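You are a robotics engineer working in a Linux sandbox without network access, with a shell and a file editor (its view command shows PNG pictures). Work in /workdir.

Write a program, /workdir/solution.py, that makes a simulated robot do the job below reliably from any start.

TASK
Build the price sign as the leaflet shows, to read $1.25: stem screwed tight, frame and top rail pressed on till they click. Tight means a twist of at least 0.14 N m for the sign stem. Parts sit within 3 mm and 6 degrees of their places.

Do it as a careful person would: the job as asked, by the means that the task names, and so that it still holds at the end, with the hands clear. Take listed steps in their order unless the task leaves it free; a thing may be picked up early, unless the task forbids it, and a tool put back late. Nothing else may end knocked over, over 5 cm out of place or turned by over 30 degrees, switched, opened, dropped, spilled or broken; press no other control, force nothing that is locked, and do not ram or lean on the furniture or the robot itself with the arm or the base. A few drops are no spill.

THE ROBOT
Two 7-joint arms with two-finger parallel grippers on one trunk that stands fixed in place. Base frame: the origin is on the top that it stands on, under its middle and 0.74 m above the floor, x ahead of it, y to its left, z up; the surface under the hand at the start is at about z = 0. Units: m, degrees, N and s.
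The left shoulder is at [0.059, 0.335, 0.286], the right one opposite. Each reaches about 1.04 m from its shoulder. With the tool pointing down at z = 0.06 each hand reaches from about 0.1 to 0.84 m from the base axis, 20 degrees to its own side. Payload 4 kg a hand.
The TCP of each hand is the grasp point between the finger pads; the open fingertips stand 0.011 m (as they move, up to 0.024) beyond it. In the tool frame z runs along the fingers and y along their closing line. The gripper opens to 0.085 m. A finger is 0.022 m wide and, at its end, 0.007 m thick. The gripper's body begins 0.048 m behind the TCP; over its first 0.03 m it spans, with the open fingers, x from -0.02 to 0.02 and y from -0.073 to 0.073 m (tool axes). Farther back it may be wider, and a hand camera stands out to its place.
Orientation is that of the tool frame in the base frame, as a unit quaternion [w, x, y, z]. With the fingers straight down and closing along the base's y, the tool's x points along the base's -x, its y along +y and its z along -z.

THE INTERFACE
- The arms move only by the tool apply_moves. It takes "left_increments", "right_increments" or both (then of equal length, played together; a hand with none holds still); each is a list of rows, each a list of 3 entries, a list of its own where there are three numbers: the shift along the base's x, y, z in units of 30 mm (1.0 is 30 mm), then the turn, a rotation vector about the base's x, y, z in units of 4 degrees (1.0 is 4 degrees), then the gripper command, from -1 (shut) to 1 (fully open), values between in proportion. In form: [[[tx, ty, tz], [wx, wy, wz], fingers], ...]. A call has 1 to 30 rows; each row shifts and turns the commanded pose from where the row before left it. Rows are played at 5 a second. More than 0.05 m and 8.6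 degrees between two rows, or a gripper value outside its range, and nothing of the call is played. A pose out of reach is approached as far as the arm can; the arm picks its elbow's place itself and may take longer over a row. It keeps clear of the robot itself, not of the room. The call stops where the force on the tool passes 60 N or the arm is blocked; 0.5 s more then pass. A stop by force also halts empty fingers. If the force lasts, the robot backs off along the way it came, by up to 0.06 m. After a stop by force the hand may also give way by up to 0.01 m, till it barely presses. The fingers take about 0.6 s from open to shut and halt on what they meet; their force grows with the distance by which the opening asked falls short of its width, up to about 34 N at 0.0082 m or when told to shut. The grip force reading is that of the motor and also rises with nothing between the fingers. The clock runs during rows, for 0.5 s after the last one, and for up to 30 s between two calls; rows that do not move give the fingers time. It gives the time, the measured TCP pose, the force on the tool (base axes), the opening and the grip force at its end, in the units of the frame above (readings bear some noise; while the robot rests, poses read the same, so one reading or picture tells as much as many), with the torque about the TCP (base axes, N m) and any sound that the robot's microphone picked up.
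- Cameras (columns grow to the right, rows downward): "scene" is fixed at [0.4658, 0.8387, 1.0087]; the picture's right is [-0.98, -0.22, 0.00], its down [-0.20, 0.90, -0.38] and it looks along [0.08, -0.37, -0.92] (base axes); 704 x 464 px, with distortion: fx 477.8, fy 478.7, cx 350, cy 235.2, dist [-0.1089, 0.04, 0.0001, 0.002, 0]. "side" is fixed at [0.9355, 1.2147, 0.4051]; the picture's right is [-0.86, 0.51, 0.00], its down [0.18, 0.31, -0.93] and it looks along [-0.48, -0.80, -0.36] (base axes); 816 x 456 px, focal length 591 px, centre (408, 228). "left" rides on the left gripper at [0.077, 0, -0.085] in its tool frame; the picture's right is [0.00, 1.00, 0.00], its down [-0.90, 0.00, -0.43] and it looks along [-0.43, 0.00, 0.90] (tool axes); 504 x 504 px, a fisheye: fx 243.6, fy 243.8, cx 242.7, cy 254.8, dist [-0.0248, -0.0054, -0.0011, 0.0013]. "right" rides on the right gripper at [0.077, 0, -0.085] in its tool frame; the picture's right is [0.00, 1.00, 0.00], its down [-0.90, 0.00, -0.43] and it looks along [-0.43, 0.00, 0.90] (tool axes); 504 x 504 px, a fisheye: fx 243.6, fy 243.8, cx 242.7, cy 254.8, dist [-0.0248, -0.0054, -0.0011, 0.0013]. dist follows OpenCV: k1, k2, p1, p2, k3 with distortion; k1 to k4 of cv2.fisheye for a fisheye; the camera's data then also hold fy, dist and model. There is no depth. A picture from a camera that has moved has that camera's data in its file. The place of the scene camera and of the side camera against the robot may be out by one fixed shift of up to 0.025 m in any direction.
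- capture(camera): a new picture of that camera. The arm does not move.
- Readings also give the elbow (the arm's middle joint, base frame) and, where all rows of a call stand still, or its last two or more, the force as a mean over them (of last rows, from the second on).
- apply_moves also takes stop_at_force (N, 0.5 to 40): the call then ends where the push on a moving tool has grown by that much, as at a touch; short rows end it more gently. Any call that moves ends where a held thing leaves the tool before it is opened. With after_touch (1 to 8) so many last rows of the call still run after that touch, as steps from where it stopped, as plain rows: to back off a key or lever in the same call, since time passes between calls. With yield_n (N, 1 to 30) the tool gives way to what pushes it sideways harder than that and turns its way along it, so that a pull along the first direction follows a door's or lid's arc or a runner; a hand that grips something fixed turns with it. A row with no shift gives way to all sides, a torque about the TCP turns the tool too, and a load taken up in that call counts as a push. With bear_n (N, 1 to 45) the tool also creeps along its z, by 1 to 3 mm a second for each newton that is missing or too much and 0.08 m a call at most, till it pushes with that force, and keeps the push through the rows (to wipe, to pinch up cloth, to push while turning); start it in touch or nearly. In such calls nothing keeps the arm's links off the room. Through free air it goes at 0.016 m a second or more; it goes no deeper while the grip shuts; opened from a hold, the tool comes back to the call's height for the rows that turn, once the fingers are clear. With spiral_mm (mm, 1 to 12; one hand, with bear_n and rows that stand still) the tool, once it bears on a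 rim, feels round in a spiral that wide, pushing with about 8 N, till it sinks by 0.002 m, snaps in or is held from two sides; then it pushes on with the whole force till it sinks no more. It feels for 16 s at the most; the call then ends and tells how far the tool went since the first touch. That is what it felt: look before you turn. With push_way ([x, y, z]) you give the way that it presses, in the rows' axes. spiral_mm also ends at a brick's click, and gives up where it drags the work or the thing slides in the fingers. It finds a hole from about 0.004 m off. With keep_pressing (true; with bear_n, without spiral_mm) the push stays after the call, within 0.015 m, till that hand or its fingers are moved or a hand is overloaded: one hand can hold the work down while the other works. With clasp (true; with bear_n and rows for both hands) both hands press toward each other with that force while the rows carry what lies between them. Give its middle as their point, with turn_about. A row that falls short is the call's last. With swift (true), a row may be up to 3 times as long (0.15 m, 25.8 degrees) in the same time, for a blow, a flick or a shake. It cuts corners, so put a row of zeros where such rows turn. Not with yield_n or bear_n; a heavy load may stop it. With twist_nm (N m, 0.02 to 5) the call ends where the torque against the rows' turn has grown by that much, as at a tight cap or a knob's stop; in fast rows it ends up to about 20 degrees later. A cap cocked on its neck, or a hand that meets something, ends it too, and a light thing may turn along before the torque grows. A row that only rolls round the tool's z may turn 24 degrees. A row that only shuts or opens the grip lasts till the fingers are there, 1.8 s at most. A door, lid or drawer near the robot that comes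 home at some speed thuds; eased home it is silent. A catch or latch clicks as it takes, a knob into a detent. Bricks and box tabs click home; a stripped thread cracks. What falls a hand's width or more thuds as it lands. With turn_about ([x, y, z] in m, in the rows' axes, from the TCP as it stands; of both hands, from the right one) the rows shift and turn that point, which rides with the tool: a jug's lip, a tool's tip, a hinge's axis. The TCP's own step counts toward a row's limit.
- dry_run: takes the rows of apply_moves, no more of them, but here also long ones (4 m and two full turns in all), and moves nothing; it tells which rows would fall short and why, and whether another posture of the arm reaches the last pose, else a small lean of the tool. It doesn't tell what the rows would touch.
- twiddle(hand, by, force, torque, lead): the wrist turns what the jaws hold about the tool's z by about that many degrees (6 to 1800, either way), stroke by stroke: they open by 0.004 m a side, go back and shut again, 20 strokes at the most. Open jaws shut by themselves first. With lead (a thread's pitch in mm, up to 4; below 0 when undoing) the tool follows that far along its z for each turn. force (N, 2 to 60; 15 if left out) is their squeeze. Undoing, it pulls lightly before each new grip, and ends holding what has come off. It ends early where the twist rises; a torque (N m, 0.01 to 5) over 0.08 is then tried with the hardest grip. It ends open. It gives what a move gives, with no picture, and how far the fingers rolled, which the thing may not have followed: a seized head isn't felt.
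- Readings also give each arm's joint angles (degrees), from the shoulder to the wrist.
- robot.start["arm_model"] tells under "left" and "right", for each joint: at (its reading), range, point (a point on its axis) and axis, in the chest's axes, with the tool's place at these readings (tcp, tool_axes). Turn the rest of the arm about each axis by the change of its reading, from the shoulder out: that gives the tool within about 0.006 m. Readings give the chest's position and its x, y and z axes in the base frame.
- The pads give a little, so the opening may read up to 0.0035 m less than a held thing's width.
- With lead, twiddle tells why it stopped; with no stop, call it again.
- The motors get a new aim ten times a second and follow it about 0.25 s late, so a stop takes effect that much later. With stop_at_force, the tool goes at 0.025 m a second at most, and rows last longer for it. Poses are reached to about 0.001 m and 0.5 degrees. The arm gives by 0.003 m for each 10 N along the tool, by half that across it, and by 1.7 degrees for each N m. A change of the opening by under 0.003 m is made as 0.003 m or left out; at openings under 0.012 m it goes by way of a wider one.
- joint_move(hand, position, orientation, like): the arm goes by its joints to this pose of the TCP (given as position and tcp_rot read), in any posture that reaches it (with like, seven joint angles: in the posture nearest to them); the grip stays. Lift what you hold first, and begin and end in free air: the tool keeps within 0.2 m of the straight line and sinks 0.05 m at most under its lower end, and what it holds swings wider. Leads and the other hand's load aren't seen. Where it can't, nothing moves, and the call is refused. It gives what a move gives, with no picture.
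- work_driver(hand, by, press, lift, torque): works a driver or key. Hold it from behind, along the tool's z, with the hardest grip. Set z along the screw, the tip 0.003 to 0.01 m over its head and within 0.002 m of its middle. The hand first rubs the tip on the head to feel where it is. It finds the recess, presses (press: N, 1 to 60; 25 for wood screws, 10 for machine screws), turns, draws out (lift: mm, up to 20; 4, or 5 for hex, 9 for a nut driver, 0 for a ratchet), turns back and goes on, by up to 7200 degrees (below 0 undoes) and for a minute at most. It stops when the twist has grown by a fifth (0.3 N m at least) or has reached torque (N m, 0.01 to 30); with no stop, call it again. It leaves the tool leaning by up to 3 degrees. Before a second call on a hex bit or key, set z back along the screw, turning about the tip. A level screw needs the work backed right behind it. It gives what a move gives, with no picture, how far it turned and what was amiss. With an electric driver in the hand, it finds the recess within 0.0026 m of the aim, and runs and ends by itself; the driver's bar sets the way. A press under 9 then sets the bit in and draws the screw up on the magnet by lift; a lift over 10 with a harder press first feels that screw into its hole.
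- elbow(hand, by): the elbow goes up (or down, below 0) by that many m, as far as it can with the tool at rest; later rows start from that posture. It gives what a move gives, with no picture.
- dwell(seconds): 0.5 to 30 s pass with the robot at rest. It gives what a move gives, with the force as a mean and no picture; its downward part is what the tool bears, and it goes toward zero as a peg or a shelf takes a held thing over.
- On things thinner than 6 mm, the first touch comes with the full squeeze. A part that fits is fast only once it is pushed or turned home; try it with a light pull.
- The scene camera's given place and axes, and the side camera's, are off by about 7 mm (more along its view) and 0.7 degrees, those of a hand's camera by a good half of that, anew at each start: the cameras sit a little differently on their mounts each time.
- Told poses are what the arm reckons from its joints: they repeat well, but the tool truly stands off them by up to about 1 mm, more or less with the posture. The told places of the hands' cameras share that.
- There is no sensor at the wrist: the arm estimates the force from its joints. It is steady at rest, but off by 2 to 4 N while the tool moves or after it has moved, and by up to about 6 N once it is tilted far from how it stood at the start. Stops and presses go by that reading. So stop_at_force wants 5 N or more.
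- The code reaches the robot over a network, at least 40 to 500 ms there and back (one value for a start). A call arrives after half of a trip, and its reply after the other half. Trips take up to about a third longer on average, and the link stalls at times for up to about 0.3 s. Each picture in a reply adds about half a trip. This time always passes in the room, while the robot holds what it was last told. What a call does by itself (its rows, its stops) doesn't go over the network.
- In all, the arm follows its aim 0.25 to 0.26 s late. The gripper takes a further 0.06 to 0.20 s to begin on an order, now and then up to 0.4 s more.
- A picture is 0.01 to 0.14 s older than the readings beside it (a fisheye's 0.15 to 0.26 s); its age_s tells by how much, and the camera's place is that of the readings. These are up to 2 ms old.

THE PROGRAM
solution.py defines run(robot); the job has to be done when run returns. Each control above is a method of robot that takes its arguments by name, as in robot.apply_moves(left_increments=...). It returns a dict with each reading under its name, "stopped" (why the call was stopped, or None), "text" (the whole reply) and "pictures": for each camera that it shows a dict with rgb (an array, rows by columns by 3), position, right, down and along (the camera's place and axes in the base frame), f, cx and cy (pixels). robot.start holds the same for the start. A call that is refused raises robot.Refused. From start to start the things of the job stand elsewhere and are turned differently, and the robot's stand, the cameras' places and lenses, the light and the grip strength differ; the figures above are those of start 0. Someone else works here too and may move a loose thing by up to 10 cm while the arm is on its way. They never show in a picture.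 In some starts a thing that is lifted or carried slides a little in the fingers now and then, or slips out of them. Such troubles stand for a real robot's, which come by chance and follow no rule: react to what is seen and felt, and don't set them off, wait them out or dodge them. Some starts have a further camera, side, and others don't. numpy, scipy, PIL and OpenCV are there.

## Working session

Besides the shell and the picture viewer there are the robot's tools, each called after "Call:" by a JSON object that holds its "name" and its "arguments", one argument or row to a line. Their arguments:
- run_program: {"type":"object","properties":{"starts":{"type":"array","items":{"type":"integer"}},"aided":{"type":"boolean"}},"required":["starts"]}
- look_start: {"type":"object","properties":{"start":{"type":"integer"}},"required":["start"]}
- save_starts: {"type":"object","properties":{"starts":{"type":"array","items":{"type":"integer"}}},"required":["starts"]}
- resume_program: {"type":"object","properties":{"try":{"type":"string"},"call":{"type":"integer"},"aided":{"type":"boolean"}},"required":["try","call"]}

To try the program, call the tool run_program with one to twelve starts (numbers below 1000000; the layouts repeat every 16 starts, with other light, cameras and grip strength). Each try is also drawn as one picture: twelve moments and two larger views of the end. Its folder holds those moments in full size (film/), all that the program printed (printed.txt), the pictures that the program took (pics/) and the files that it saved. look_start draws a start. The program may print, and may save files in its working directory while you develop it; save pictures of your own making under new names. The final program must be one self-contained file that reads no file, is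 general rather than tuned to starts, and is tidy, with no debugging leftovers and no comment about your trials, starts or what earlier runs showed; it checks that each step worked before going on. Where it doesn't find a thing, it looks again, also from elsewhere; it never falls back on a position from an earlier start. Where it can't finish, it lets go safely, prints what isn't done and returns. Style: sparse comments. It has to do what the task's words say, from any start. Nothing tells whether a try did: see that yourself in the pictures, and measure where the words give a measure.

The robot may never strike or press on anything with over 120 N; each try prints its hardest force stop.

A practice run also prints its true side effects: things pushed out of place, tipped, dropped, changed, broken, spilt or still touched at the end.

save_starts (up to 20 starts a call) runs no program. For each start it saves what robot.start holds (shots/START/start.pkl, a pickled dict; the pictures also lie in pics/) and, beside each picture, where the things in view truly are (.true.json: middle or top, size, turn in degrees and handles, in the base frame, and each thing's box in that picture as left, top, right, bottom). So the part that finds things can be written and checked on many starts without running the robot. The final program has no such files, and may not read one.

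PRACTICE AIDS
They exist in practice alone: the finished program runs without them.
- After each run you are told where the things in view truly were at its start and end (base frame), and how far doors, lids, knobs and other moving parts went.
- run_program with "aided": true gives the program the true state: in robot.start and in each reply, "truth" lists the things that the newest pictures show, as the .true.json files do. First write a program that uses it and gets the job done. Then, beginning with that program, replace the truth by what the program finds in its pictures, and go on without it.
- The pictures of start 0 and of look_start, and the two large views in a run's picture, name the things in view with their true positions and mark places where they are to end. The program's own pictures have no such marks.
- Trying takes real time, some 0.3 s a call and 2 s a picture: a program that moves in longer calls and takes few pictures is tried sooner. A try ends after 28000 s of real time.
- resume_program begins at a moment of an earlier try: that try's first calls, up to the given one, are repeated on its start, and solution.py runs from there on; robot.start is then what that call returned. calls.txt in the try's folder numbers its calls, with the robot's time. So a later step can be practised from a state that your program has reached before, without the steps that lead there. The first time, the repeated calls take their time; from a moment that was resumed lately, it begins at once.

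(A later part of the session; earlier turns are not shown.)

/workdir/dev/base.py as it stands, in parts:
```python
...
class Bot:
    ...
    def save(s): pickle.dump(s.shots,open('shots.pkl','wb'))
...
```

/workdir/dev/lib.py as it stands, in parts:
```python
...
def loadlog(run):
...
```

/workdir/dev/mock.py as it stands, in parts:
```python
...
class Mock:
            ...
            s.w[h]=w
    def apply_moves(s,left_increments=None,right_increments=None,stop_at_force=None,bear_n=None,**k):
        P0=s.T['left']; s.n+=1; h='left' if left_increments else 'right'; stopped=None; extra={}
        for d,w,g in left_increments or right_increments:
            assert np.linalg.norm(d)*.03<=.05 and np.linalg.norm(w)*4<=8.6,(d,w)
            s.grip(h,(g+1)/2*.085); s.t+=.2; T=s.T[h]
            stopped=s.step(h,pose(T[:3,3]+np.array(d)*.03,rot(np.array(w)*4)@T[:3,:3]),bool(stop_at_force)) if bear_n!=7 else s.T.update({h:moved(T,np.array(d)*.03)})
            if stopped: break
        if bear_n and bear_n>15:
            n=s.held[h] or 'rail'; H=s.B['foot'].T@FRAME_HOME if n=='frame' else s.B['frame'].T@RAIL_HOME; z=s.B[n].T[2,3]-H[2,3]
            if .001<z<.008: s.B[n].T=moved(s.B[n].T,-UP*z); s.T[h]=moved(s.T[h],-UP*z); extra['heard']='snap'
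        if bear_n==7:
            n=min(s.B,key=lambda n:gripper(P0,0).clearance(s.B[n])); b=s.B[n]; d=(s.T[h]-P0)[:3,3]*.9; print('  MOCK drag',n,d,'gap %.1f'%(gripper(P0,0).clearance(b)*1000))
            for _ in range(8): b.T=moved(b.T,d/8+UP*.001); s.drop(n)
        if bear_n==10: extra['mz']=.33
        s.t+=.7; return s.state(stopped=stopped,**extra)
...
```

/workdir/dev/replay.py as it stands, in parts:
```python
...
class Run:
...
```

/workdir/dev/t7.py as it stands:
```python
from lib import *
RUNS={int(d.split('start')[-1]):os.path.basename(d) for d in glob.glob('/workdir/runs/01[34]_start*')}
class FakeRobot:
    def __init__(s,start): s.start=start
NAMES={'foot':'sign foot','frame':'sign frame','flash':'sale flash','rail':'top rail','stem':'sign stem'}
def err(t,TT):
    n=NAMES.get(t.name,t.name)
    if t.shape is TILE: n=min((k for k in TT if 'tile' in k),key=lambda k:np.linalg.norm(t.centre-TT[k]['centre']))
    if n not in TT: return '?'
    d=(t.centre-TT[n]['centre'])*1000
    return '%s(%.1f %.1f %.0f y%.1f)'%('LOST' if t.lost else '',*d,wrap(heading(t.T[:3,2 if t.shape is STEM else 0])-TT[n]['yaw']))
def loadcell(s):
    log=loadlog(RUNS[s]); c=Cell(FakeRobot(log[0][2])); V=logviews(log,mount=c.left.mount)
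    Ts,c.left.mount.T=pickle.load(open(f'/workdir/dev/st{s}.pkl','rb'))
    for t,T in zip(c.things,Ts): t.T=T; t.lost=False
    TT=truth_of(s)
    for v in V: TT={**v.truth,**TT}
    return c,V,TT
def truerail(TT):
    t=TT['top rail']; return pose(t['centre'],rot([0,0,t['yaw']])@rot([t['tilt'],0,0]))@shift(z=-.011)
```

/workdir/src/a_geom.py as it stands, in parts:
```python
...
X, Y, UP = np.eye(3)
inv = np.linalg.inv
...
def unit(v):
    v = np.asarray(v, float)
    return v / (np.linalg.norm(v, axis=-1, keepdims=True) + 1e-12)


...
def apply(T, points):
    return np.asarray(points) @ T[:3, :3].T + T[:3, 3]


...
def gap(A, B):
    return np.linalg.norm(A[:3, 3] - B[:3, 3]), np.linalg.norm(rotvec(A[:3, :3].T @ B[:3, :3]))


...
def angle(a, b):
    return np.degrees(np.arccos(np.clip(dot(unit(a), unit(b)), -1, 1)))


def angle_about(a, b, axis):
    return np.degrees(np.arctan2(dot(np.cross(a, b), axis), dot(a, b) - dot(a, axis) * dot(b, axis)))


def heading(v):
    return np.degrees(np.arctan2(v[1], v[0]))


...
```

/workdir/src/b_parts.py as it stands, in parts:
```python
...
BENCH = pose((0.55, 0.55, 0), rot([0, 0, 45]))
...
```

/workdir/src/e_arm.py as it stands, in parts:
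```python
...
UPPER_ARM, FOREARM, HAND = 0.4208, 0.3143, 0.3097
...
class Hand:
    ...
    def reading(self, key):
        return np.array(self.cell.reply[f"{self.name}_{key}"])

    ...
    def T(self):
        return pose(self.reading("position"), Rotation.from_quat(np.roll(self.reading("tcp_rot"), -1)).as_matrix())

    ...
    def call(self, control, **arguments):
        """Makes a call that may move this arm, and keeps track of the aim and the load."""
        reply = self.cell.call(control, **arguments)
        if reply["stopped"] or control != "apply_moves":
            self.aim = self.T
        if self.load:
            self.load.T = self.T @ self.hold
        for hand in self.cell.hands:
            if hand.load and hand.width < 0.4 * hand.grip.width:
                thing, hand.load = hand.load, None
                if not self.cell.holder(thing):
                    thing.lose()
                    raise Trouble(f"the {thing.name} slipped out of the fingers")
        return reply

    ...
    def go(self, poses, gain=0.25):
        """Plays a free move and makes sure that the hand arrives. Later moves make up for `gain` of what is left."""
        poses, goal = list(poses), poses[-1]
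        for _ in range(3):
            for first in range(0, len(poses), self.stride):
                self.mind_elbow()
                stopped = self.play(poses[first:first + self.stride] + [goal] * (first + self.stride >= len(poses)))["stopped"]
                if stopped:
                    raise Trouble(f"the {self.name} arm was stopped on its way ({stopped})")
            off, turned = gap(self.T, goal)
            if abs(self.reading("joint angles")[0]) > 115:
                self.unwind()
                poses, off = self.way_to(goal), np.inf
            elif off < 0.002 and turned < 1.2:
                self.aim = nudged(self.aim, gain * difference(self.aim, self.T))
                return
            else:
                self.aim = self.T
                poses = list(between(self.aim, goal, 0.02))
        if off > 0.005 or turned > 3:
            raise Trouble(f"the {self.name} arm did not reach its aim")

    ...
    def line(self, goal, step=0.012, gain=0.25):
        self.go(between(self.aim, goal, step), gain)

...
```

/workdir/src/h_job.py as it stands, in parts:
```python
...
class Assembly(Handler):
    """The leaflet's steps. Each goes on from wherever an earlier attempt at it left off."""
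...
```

```bash
cd /workdir/runs; grep -E "twi|stem" 023_start16/notes.txt | grep -v cand| cut -c1-200 | tail -14; echo; grep -v candidate 023_start17/notes.txt | grep -E "rail|TROUBLE|yaw" | cut -c1-120 | head -120
```

```text
#41 hold stem: 0.78 0.65 0.59 0.72 0.00 0.07 0.04 | 0.32 0.41 0.36 | 0.37 1.00 0.38 -0.04 -0.10 0.12
#41 hold stem: 0.72 0.61 0.59 0.78 -0.01 0.06 0.04 | 0.31 0.42 0.36 | 0.34 0.95 0.50 -0.03 -0.11 0.13
#41 held stem:  ERR 0.5 1.2 0.8 y-4.1
#43 aim stem: 0.16 -0.34 -0.50 0.11 -0.13 0.05
#45 felt stem: -0.15 -0.57 0.41 0.13 0.01 0.13
#57 adjust stem: 0.71 -0.14 0.00 0.62 0.00 0.13 -0.00 ERR 0.8 0.3 0.6 y88.3
#63 twiddle stem: None 720.00
#64 twiddle stem: the twist at the wrist rose to the torque asked for 684.00
#65 twiddle stem: the twist at the wrist rose to the torque asked for 2.00
#71 twist stem: 0.16
#72 TROUBLE foot: the stem is not tight ERR 0.3 -0.0 0.0 y4.4
#75 adjust stem: 0.74 0.01 0.00 -3.43 -0.00 -0.05 -0.00 ERR -0.0 0.4 1.6 y89.6
#81 twiddle stem: the twist at the wrist rose to the torque asked for 1.00
#87 twist stem: 0.34

#14 located rail: 1.29 ERR 0.9 -2.2 0.0 y-0.7
#94 yaw frame: 0 0.49 0.65 1.11 0.98 0.55 0.58 ERR -182.8 -130.1 70.3 y10.0
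#275 attitude rail: 0.56 0.56 0.30 ERR 56.4 21.7 3.0 y-0.1
#275 follow rail: 0.65 -0.23 0.00 0.12 0.00 0.01 0.00 ERR 52.8 20.8 0.0 y-0.2
#275 located rail: 0.81 ERR 50.0 19.7 0.0 y-0.2
#275 read rail: rail 0.11 0.09 0.00 ERR 53.0 21.0 0.0 y-0.2
#278 follow rail: 0.67 -0.01 0.00 0.35 -0.00 0.04 0.00 ERR 53.1 20.7 0.0 y-0.2
#278 located rail: 0.81 ERR 53.1 20.7 0.0 y-0.2
#281 grip rail: 22.10 0.56 0.06 0.93 -0.11 -0.02 -0.03
#281 lift rail: 0.00 0.00 65.00 ERR 53.0 21.0 0.0 y-0.2
#288 meet rail: 0.49 0.16 0.03 -0.42 -0.01 -0.30 0.07 ERR 22.6 43.9 30.9 y0.2
#288 read rail: rail 0.13 0.00 ERR 22.6 43.9 30.9 y0.2
#289 read rail: rail 0.28 0.00 ERR 22.6 43.9 30.9 y0.2
#299 attitude rail: 0.64 0.63 0.31 ERR 55.0 13.7 3.0 y0.2
#299 follow rail: 0.66 -0.80 0.00 0.03 0.00 0.00 0.00 ERR 52.4 12.7 0.0 y0.1
#299 located rail: 0.82 ERR 50.1 12.1 0.0 y0.1
#299 read rail: rail 0.11 0.09 0.00 ERR 53.2 12.9 0.0 y0.1
#302 follow rail: 0.68 0.01 0.00 -0.33 0.00 -0.05 -0.00 ERR 53.1 13.2 0.0 y0.1
#302 located rail: 0.82 ERR 53.1 13.2 0.0 y0.1
#305 grip rail: 22.10 0.04 -0.06 0.33 0.14 -0.21 0.05
#305 lift rail: 0.00 0.00 65.00 ERR 53.2 12.9 0.0 y0.1
#314 meet rail: 0.52 0.19 0.21 -1.60 -0.03 -0.71 0.07 ERR 20.3 42.7 28.8 y-0.7
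#314 read rail: rail 0.12 0.00 ERR 20.3 42.7 28.8 y-0.7
#315 read rail: rail 0.26 0.00 ERR 20.3 42.7 28.8 y-0.7
#324 attitude rail: 0.61 0.60 0.31 ERR 50.2 11.7 3.0 y-0.1
#324 follow rail: 0.59 -0.71 0.00 0.02 0.00 0.01 0.00 ERR 48.0 10.8 0.0 y-0.2
#324 located rail: 0.76 ERR 46.3 10.3 0.0 y-0.2
#324 read rail: rail 0.18 0.16 0.00 ERR 48.7 11.0 0.0 y-0.2
#327 follow rail: 0.70 0.00 0.00 -0.56 0.00 -0.02 -0.00 ERR 48.5 11.5 0.0 y-0.2
#330 grip rail: 22.10 0.17 -0.06 0.63 0.21 0.14 0.07
#330 lift rail: 0.00 0.00 65.00 ERR 48.5 11.5 0.0 y-0.2
#336 meet rail: 0.55 0.25 0.01 -0.38 -0.00 -1.04 0.10 ERR 19.0 38.1 26.4 y-0.7
#336 read rail: rail 0.11 0.00 ERR 19.0 38.1 26.4 y-0.7
#337 read rail: rail 0.31 0.00 ERR 19.0 38.1 26.4 y-0.7
#346 attitude rail: 0.60 0.59 0.31 ERR 45.7 11.4 3.0 y0.2
#346 follow rail: 0.63 -0.68 0.00 0.05 0.00 0.01 0.00 ERR 42.8 10.2 0.0 y0.2
#346 located rail: 0.80 ERR 40.9 9.7 0.0 y0.2
#346 read rail: rail 0.19 0.18 0.00 ERR 43.4 10.5 0.0 y0.2
#349 follow rail: 0.72 0.01 0.00 -0.25 0.00 -0.06 -0.00 ERR 43.3 10.7 0.0 y0.1
#352 grip rail: 22.10 -0.09 0.19 0.03 0.00 -0.00 0.20
#352 lift rail: 0.00 0.00 65.00 ERR 43.3 10.7 0.0 y0.1
#358 meet rail: 0.56 0.50 0.08 -0.95 -0.00 -1.87 0.06 ERR 17.1 35.1 24.3 y-2.2
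#358 read rail: rail 0.10 0.00 ERR 17.1 35.1 24.3 y-2.2
#359 read rail: rail 0.31 0.00 ERR 17.1 35.1 24.3 y-2.2
#368 attitude rail: 0.66 0.66 0.32 ERR 39.7 9.8 3.0 y0.2
#368 follow rail: 0.70 -0.66 0.00 -0.05 -0.00 -0.01 0.00 ERR 37.1 8.7 0.0 y0.2
#368 read rail: rail 0.10 0.10 0.00 ERR 37.1 8.7 0.0 y0.2
#371 follow rail: 0.75 0.01 0.00 -0.09 -0.00 -0.03 0.00 ERR 37.1 8.8 0.0 y0.2
#374 grip rail: 22.10 0.02 0.04 0.83 0.24 -0.08 0.22
#374 lift rail: 0.00 0.00 65.00 ERR 37.1 8.8 0.0 y0.2
#380 meet rail: 0.50 0.26 0.15 -0.91 -0.01 -1.94 -0.02 ERR 14.0 30.1 20.1 y-1.4
#380 read rail: rail 0.17 0.00 ERR 14.0 30.1 20.1 y-1.4
#381 read rail: rail 0.32 0.23 ERR 14.0 30.1 20.1 y-1.4
#391 attitude rail: 0.69 0.68 0.34 ERR 32.7 8.0 3.0 y-0.1
#391 follow rail: 0.72 -0.74 0.00 0.04 0.00 0.02 0.00 ERR 30.2 7.0 0.0 y-0.1
#391 read rail: rail 0.15 0.15 0.00 ERR 30.2 7.0 0.0 y-0.1
#394 follow rail: 0.77 0.01 0.00 -0.21 0.00 -0.08 -0.00 ERR 30.1 7.2 0.0 y-0.1
#397 grip rail: 22.10 0.59 0.36 0.43 0.11 0.01 0.17
#397 lift rail: 0.00 0.00 65.00 ERR 30.1 7.2 0.0 y-0.1
#403 meet rail: 0.56 0.53 0.10 -0.84 0.00 -1.31 0.09 ERR 12.1 24.4 16.5 y-1.6
#403 read rail: rail 0.00 0.00 ERR 12.1 24.4 16.5 y-1.6
#404 read rail: rail 0.17 0.16 ERR 12.1 24.4 16.5 y-1.6
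#410 TROUBLE foot: no grip on the rail will set it in ERR 1.5 -1.7 0.0 y88.0
#416 attitude rail: 0.60 0.60 0.35 ERR 28.5 6.7 3.0 y-0.3
#416 follow rail: 0.65 -0.70 0.00 0.07 0.00 0.03 0.00 ERR 24.7 5.4 0.0 y-0.3
#416 located rail: 0.83 ERR 23.2 5.0 0.0 y-0.3
#416 read rail: rail 0.00 0.00 0.00 ERR 25.3 5.6 0.0 y-0.3
#419 follow rail: 0.80 -0.01 0.00 -0.30 0.00 0.05 0.00 ERR 25.2 5.9 0.0 y-0.2
#422 grip rail: 22.10 -0.16 0.05 1.13 -0.23 -0.03 0.16
#422 lift rail: 0.00 0.00 65.00 ERR 25.2 5.9 0.0 y-0.2
#429 meet rail: 0.56 0.50 -0.11 0.21 0.02 -0.63 0.05 ERR 10.8 19.9 14.9 y-0.1
#429 read rail: rail 0.39 0.00 ERR 10.8 19.9 14.9 y-0.1
#430 read rail: rail 0.19 0.00 ERR 10.8 19.9 14.9 y-0.1
#440 attitude rail: 0.71 0.70 0.36 ERR 23.5 4.6 3.0 y0.0
#440 follow rail: 0.76 -0.77 0.00 0.07 0.00 0.02 0.00 ERR 20.7 3.6 0.0 y0.1
#440 read rail: rail 0.00 0.00 0.00 ERR 20.7 3.6 0.0 y0.1
#443 follow rail: 0.82 0.01 0.00 -0.46 0.00 -0.07 -0.00 ERR 20.6 4.0 0.0 y-0.0
#446 grip rail: 22.10 -0.00 0.43 1.53 0.11 0.01 0.05
#446 lift rail: 0.00 0.00 65.00 ERR 20.6 4.0 0.0 y-0.0
#455 meet rail: 0.64 0.55 0.03 -0.54 0.01 -0.98 0.08 ERR 8.0 17.1 10.9 y-1.0
#455 read rail: rail 0.00 0.00 ERR 8.0 17.1 10.9 y-1.0
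#456 read rail: rail 0.04 0.02 ERR 8.0 17.1 10.9 y-1.0
#466 attitude rail: 0.72 0.72 0.43 ERR -1.5 -1.5 3.0 y-0.1
#466 follow rail: 0.74 -0.15 0.00 -0.03 0.00 -0.02 0.00 ERR -0.3 -1.4 0.0 y-0.1
#466 read rail: rail 0.79 0.79 0.11 ERR -0.3 -1.4 0.0 y-0.1
#469 follow rail: 1.00 -0.23 0.00 -0.25 0.00 -0.06 0.00 ERR -0.6 -1.2 0.0 y-0.2
#472 grip rail: 22.10 0.08 0.53 0.43 -0.45 -0.06 -0.11
#472 lift rail: 0.00 0.00 65.00 ERR -0.6 -1.2 0.0 y-0.2
#481 hold rail: 1.00 0.02 1.07 2.75 0.02 -0.35 0.18 | 0.24 0.43 0.16 | 1.57 -0.02 -0.45 -0.03 0.51 0.06
#481 hold rail: 0.95 0.03 1.07 2.80 0.00 -0.36 0.18 | 0.24 0.43 0.16 | 1.63 -0.03 -0.44 -0.03 0.50 0.07
#481 held rail:  ERR 2.4 -2.3 -0.5 y0.0
#485 hold rail: 0.99 0.30 0.95 -0.31 -0.05 0.10 0.06 | 0.26 0.54 0.22 | 1.21 -0.26 -0.99 -0.01 0.43 0.13
#485 hold rail: 0.94 0.30 0.95 -0.30 -0.05 0.10 0.06 | 0.26 0.54 0.22 | 1.21 -0.27 -1.00 -0.01 0.43 0.14
#485 held rail:  ERR 2.5 -2.2 -0.1 y-0.0
#487 aim rail: 0.24 -0.32 -0.38 -0.03 0.36 -0.07
#489 felt rail: -0.11 -0.90 0.14 -0.08 0.03 -0.04
#497 adjust rail: 0.82 -0.41 0.00 -0.92 0.00 -0.30 0.00 ERR 1.1 -2.3 -1.1 y0.1
#497 read rail: rail 0.78 0.10 ERR 1.4 -2.0 -0.2 y0.1
#502 touch rail: -0.12 -0.44 0.66 0.46 -0.00 -0.07
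#507 adjust rail: 0.92 0.15 -0.00 -0.36 0.00 -0.20 -0.00 ERR 1.7 -1.7 -1.1 y-0.1
#507 read rail: rail 0.77 0.09 ERR 1.6 -1.8 -0.7 y-0.1
```

```bash
cd /workdir/dev; export OMP_NUM_THREADS=1; grep "#27[58] " ../runs/023_start17/notes.txt | cut -c1-120; cat > t43.py <<'E'
from replay import *
np.set_printoptions(suppress=True,linewidth=200,precision=0)
def pj(h,T):
    along = T[:3, 2]; to_wrist = T[:3, 3] - HAND * along - h.shoulder
    span, out = np.linalg.norm(to_wrist), unit(to_wrist)
    a = (UPPER_ARM ** 2 - FOREARM ** 2 + span ** 2) / (2 * span)
    upper = a * out + np.sqrt(max(UPPER_ARM ** 2 - a * a, 1e-4)) * unit(UP - out * out[2])
    fore = unit(to_wrist - upper); hinge = unit(np.cross(fore, along))
    return angle_about(unit(np.cross(upper, fore)), hinge, fore), angle(fore,along), apply(inv(BENCH),h.shoulder+upper)[1]*1000, apply(inv(BENCH),h.shoulder+to_wrist)[1]*1000
rows=[]
for run in sys.argv[1:]:
    R=Run(run); j=Assembly(FakeRobot(R.log[0][2])); last=None
    for k,(n,kw,r) in enumerate(R.log):
        if not isinstance(r,dict): continue
        j.reply.update(r); h=j.right
        if (n=='capture' and kw['camera']=='right' or r.get('stopped') and 'right' in r['stopped']) and (last is None or gap(last,h.T)[0]>0.01):
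            last=h.T; rows.append((*pj(h,h.T),apply(inv(BENCH),h.reading('elbow'))[1]*1000,heading(h.T[:3,2]),int(run[:3]),int(run[9:]),k))
rows=np.array(rows); print(len(rows)); print('j5 j6 up_y wrist_y actual_y head'); print(rows[np.argsort(rows[:,4])][:32]); np.save('/tmp/rows.npy',rows)
for lo in range(-130,130,20):
    m=(rows[:,0]>=lo)&(rows[:,0]<lo+20)
    if m.any(): print(lo,m.sum(),rows[m,4].min().round(),np.median(rows[m,4]).round(),np.median(rows[m,2]).round())
E
python t43.py $(ls ../runs | grep -E "^02")
```

```text
#275 attitude rail: 0.56 0.56 0.30 ERR 56.4 21.7 3.0 y-0.1
#275 follow rail: 0.65 -0.23 0.00 0.12 0.00 0.01 0.00 ERR 52.8 20.8 0.0 y-0.2
#275 candidate rail: False 0.14 0.63
#275 candidate rail: False 0.14 0.63
#275 located rail: 0.81 ERR 50.0 19.7 0.0 y-0.2
#275 read rail: rail 0.11 0.09 0.00 ERR 53.0 21.0 0.0 y-0.2
#278 follow rail: 0.67 -0.01 0.00 0.35 -0.00 0.04 0.00 ERR 53.1 20.7 0.0 y-0.2
#278 candidate rail: False 0.13 0.63
#278 candidate rail: False 0.13 0.63
#278 located rail: 0.81 ERR 53.1 20.7 0.0 y-0.2
235
j5 j6 up_y wrist_y actual_y head
[[  63.   30. -268. -254. -383.   86.   21.   11.  178.]
 [  56.   31. -281. -282. -382.   80.   21.   11.  172.]
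 [  52.   30. -286. -291. -382.   76.   21.   11.  150.]
 [  50.   31. -294. -305. -382.   75.   21.   11.  169.]
 [  60.   30. -272. -263. -382.   84.   21.   11.  176.]
 [  64.   30. -263. -244. -382.   89.   21.   11.  181.]
 [  54.   31. -286. -290. -382.   78.   21.   11.  171.]
 [  58.   31. -277. -274. -382.   82.   21.   11.  174.]
 [  48.   32. -293. -304. -382.   75.   21.   11.  148.]
 [  57.   31. -279. -276. -382.   82.   21.   11.  173.]
 [  76.   29. -282. -282. -382.   82.   23.   22.   84.]
 [  52.   31. -289. -297. -382.   76.   21.   11.  170.]
 [  59.   30. -275. -269. -382.   83.   21.   11.  175.]
 [  64.   30. -265. -249. -382.   88.   21.   11.  179.]
 [  46.   33. -290. -300. -382.   76.   21.   11.  144.]
 [  50.   31. -290. -298. -381.   75.   21.   11.  149.]
 [  76.   30. -280. -280. -381.   83.   23.   22.   83.]
 [  61.   30. -270. -259. -381.   85.   21.   11.  177.]
 [  47.   33. -292. -302. -373.   75.   21.   11.  155.]
 [  63.   41. -291. -299. -362.   88.   21.   24.  144.]
 [  60.   40. -280. -278. -354.   89.   21.   10.  272.]
 [  58.   44. -288. -293. -351.   95.   21.   24.  172.]
 [  60.   41. -279. -278. -348.   89.   21.   10.  144.]
 [  11.   46. -294. -306. -345.   56.   20.    1.  195.]
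 [  56.   46. -288. -293. -344.   95.   21.   24.  257.]
 [  56.   45. -278. -275. -343.   95.   21.   10.  172.]
 [  47.   34. -296. -309. -343.   75.   23.   27.  132.]
 [  52.   49. -288. -294. -343.   95.   21.   24.  296.]
 [  89.   31. -287. -292. -342.   82.   23.   16.  102.]
 [  84.   70. -294. -304. -342.  118.   21.    2.  201.]
 [  77.   71. -296. -307. -342.  118.   21.    2.  270.]
 [  87.   31. -286. -289. -342.   82.   23.   22.   99.]]
-130 5 -1.0 5.0 -82.0
-110 6 -39.0 11.0 -77.0
-90 11 -89.0 -46.0 -96.0
-70 28 -103.0 -82.0 -118.0
-50 5 -221.0 -145.0 -138.0
-30 5 -173.0 -131.0 -138.0
-10 16 -330.0 -284.0 -287.0
10 41 -345.0 -298.0 -289.0
30 30 -382.0 -295.0 -292.0
50 77 -383.0 -299.0 -277.0
70 10 -382.0 -342.0 -286.0
90 1 -307.0 -307.0 -286.0
```

```bash
cd /workdir; cat src/d_search.py
```

```text
# ---------------------------------------------------------------- finding parts

def place_camera_by_fingers(views):
    """Shifts a camera's mount till the inner edges of the open pads lie where the pictures show them."""
    t = np.linspace(0, 1, 10)[:, None]
    edges = [((-8, y, 10.8) + t * (17, 0, 0), X, UP) for y in (-42.6, 42.6)]
    edges += [((-10.4, y, 8) + t * (0, 0, -30), UP, -X) for y in (-42.6, 42.6)]
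    points, along, out = (np.vstack([np.broadcast_to(e[k], (10, 3)) for e in edges]) for k in range(3))
    mount = views[0].mount

    def pixels(at):
        return views[0].project(at * MM, CAMERA @ mount.T)

    shifts = np.array(list(itertools.product(np.arange(-11, 12), repeat=3)))
    inner, outer = pixels(points + shifts[:, None] - 2 * out), pixels(points + shifts[:, None] + 2 * out)
    best = shifts[sum(sample(v.mask("black"), inner) - sample(v.mask("black"), outer) for v in views).sum(1).argmax()]
    for reach in (5, 3, 2, 2):
        uv = pixels(points + best)
        normal = unit(pixels(points + best + along) - uv)[:, ::-1] * (1, -1)
        normal *= np.sign(dot(pixels(points + best + out) - uv, normal))[:, None]
        J = np.tile(np.array([dot(pixels(points + best + d) - uv, normal) for d in np.eye(3)]).T, (len(views), 1))
        offset, clear = np.hstack([find_edges(v, np.array(["black"] * len(uv)), uv, normal, reach) for v in views])
        weight = clear / (1 + (2 * offset / reach) ** 2) ** 2
        best = best + np.linalg.solve(J.T @ (J * weight[:, None]) + 0.02 * np.eye(3), J.T @ (weight * offset))
    mount.T = inv(CAMERA) @ shift(*-best * MM) @ CAMERA @ mount.T


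class Cloud:
    """How much the views agree that each cell of a box holds a colour."""

    def __init__(self, views, colour, blockers, frame, low, high, step):
        self.origin, self.step = frame @ shift(*low), step
        size = np.ceil((np.subtract(high, low)) / step).astype(int) + 1
        self.cells = apply(self.origin, np.indices(size).reshape(3, -1).T * step).astype(np.float32)
        total, count = np.zeros((2, len(self.cells)), np.float32)
        for view in views:
            eye, (h, w) = view.T[:3, 3], view.rgb.shape[:2]
            grid = np.indices((h // 3, w // 3))[::-1].reshape(2, -1).T * 3.0
            rays = view.rays(grid)
            depth = np.where(view.inside(grid) & np.isinf(view.gripper.entry(eye, rays, 2 * MM)), 9.0, 0.0)
            if colour == "steel":  # it can't be told from the floor or the wall
                depth[np.isinf(BENCH_TOP.entry(eye, rays))] = 0
            for body in [*blockers, *view.hiders]:
                depth = np.minimum(depth, body.entry(eye, rays) + 1.5 * step)
                if colour == body.shape.colour or body.shape is LEAFLET:
                    depth[body.entry(eye, rays, 2 * MM) < np.inf] = 0
            uv = view.project(self.cells)
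            depth = cv2.erode(depth.reshape(h // 3, w // 3).astype(np.float32), np.ones((2, 2)))
            seen = sample(depth, np.round(uv / 3)) > np.linalg.norm(self.cells - eye, axis=1)
            total += seen * sample(view.mask(colour), uv)
            count += seen
        self.values = np.pad(((total / np.maximum(count + 0.3, 2)) ** 2).reshape(size), 1)

    def at(self, poses, points):
        T = (inv(self.origin) @ poses).astype(np.float32)
        index = (T[:, :3, :3] @ points.T.astype(np.float32) + T[:, :3, 3:]) / self.step + 1.5
        return self.values[tuple(np.clip(index[:, k].astype(int), 0, n - 1) for k, n in enumerate(self.values.shape))]

    def score(self, shape, poses):
        inner, outer = probes(shape, self.step)
        sunk = np.maximum(0, -(poses[:, 2, :3] @ inner.T + poses[:, 2, 3:]).min(1) - MM)
        return self.at(poses, inner).mean(1) - self.at(poses, outer).mean(1) - 30 * sunk


@functools.lru_cache(None)
def probes(shape, step):
    """Points in the coloured bulk of a shape, and in the air round it."""
    rng = np.random.default_rng(0)
    solids = [s for s in shape.solids if s.colour == shape.colour]
    faces = np.vstack([rng.dirichlet(np.full(len(s.corners), 2 / len(s.corners)), int(2 + 2e5 * s.radius ** 2)) @ s.corners
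                       for s in solids])
    margin = 4 * step * (shape.high - shape.low > 2 * MM)
    air = rng.uniform(shape.low - margin, shape.high + margin, (20000, 3))
    distance = np.min([s.distance(air) for s in shape.solids], axis=0)
    return rng.permutation(faces)[:70], air[(distance > 1.5 * step) & (distance < 3 * step)][:110]


def merged(bodies):
    """The bodies as one shape in the first one's axes, led by the colour that is easiest to find."""
    if bodies[0].shape is LEAFLET:
        return LEAFLET_FOOTPRINT
    solids = [Solid(apply(inv(bodies[0].T) @ b.T, s.corners) / MM, s.colour) for b in bodies for s in b.shape.solids]
    shape = Shape(sorted(solids, key=lambda s: s.colour in (None, "wood")), 50)
    lead = np.vstack([s.corners for s in solids if s.colour == shape.colour])
    shape.centre = (lead.min(0) + lead.max(0)) / 2
    return shape


def search(shape, cloud, attitudes, tumbled=False, yaws=(0, 360), count=3):
    """The likeliest poses of a shape in a cloud, from these attitudes and heights or tumbled any way."""
    rng = np.random.default_rng(0)
    inner = probes(shape, cloud.step)[0]
    values = cloud.values[1:-1, 1:-1, 1:-1].ravel().astype(float) ** 3
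    if values.max() < 0.02:
        return []
    n, telling = 24000, slice(2 * (shape.colour == "steel"), 3)  # the stem's roll makes no difference
    T = pose(R=rot(rng.uniform(*yaws, (n, 1)) * UP)) @ np.array(attitudes)[rng.integers(len(attitudes), size=n)]
    spread = np.array([1, 1, tumbled, tumbled, tumbled, 1], float)
    if tumbled:
        T = pose(R=Rotation.random(n, random_state=0).as_matrix())
    anchors = (T[:, :3, :3] @ inner[rng.integers(len(inner), size=n), :, None])[..., 0] + T[:, :3, 3]
    T = moved(T, (cloud.cells[rng.choice(len(values), n, p=values / values.sum())] - anchors) * spread[:3])
    for keep, reach in ((150, 3), (80, 2), (50, 1.5), (40, 1), (30, 0.7), (30, 0.5), (count, 0)):
        scores, best = cloud.score(shape, T), []
        centres = T[:, :3, :3] @ shape.centre + T[:, :3, 3]
        while len(best) < keep and scores.max() > 0.05:
            k = scores.argmax()
            best.append(T[k])
            near = np.flatnonzero(np.linalg.norm(centres - centres[k], axis=1) < (2 if reach else 4) * cloud.step)
            alike = np.abs((T[near, :3, telling] * T[k, :3, telling]).sum(1)).min(1) > (0.97 if reach else 0.9)
            scores[near[alike]] = 0
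            scores[np.linalg.norm(centres - centres[k], axis=1) < shape.radius] *= 1 - 0.3 / keep  # leaves room for other places
        if not reach or not best:
            return best
        d = rng.normal(size=(len(best), 40, 6)) * spread * reach * cloud.step * np.repeat([1, 57 / shape.radius], 3)
        d[:, 0] = 0
        T, d = np.repeat(best, 40, axis=0), d.reshape(-1, 6)
        centres = T[:, :3, :3] @ shape.centre + T[:, :3, 3]
        T = pose(centres + d[:, :3], rot(d[:, 3:])) @ pose(-centres) @ T


def likeness(view, T, xs, y, zs, pattern, smear, channel):
    """How well the picture of a part's front face agrees with a pattern of ink, from -1 to 1."""
    points = np.stack(np.broadcast_arrays(xs[None], y, zs[:, None]), -1).reshape(-1, 3)
    if angle(view.T[:3, 3] - apply(T, points.mean(0) * MM), -T[:3, 1]) > 72:
        return 0.0
    seen = view.sees(apply(T, points * MM))
    if seen.mean() < 0.6:
        return 0.0
    slips = np.array([(a, 0, b) for a in (-1, 0, 1) for b in (-1, 0, 1)]) * 1.2
    ink = sample(view.rgb[..., channel], view.project(apply(T, (points[seen] + slips[:, None, None] + smear[:, None]) * MM))).mean(1)
    return max(np.corrcoef(a, pattern.ravel()[seen])[0, 1] for a in ink)


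def read_tile(view, T):
    """How well each glyph matches a tile at that pose."""
    smear = np.array([(a, 0, b) for a in (-0.7, 0.7) for b in (-0.7, 0.7)])
    return {name: likeness(view, T, np.arange(-15, 16, 2.5), -2, np.arange(60, 14, -3), ink if name == "$" else -ink, smear, 1)
            for name, ink in GLYPHS.items()}


def read_rail(view, T):
    """How well the gaps between the words match a rail that stands right way up at that pose."""
    smear = np.array([(a, 0, b) for a in (-0.7, 0.7) for b in range(-5, 6)])
    xs = np.arange(-50, 51, 2.0)
    ink = -np.exp(-0.5 * ((xs[:, None] - RAIL_GAPS) / 2) ** 2).sum(1)
    return max(likeness(view, T @ side, xs, -8, np.array([11]), ink, smear, 0) for side in (turn(), turn(z=180)))
```

```bash
cd /workdir/dev; export OMP_NUM_THREADS=1; cat > t44.py <<'E'
from replay import *
np.set_printoptions(suppress=True,linewidth=200,precision=2)
def pj(h,T):
    along = T[:3, 2]; to_wrist = T[:3, 3] - HAND * along - h.shoulder
    span, out = np.linalg.norm(to_wrist), unit(to_wrist)
    a = (UPPER_ARM ** 2 - FOREARM ** 2 + span ** 2) / (2 * span)
    upper = a * out + np.sqrt(max(UPPER_ARM ** 2 - a * a, 1e-4)) * unit(UP - out * out[2])
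    fore = unit(to_wrist - upper); hinge = unit(np.cross(fore, along))
    j5=angle_about(unit(np.cross(upper, fore)), hinge, fore)
    return j5, angle(fore,along), angle_about(UP,h.reading('elbow')-h.shoulder,out), h.reading('joint angles')[4], apply(inv(BENCH),h.shoulder+upper)[1]*1000,apply(inv(BENCH),h.reading('elbow'))[1]*1000
rows=[]
for run in sys.argv[1:]:
    log=loadlog(run); j=Assembly(FakeRobot(log[0][2])); last=None
    for k,(n,kw,r) in enumerate(log):
        if not isinstance(r,dict): continue
        j.reply.update(r); h=j.right
        if n=='apply_moves' and 'right_increments' in kw and gap(h.T,h.waiting)[0]>0.1: rows.append(pj(h,h.T))
rows=np.array(rows); np.save('/tmp/rows.npy',rows)
img=np.full((500,1100,3),255,np.uint8)
for r in rows: cv2.circle(img,(int(550+r[0]*4),int(250-r[2]*4)),2,(int(min(255,r[1]*4)),0,int(max(0,255-r[1]*4))),-1)
cv2.line(img,(550,0),(550,500),(0,0,0)); cv2.line(img,(0,250),(1100,250),(0,0,0))
for a in range(-120,121,30): cv2.putText(img,str(a),(540+a*4,490),0,0.4,(0,0,0))
for a in range(-60,61,20): cv2.putText(img,str(a),(5,254-a*4),0,0.4,(0,0,0))
cv2.imwrite('m.png',img)
E
python t44.py $(ls ../runs | grep -E "^02")
```

```text
(no output)
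```

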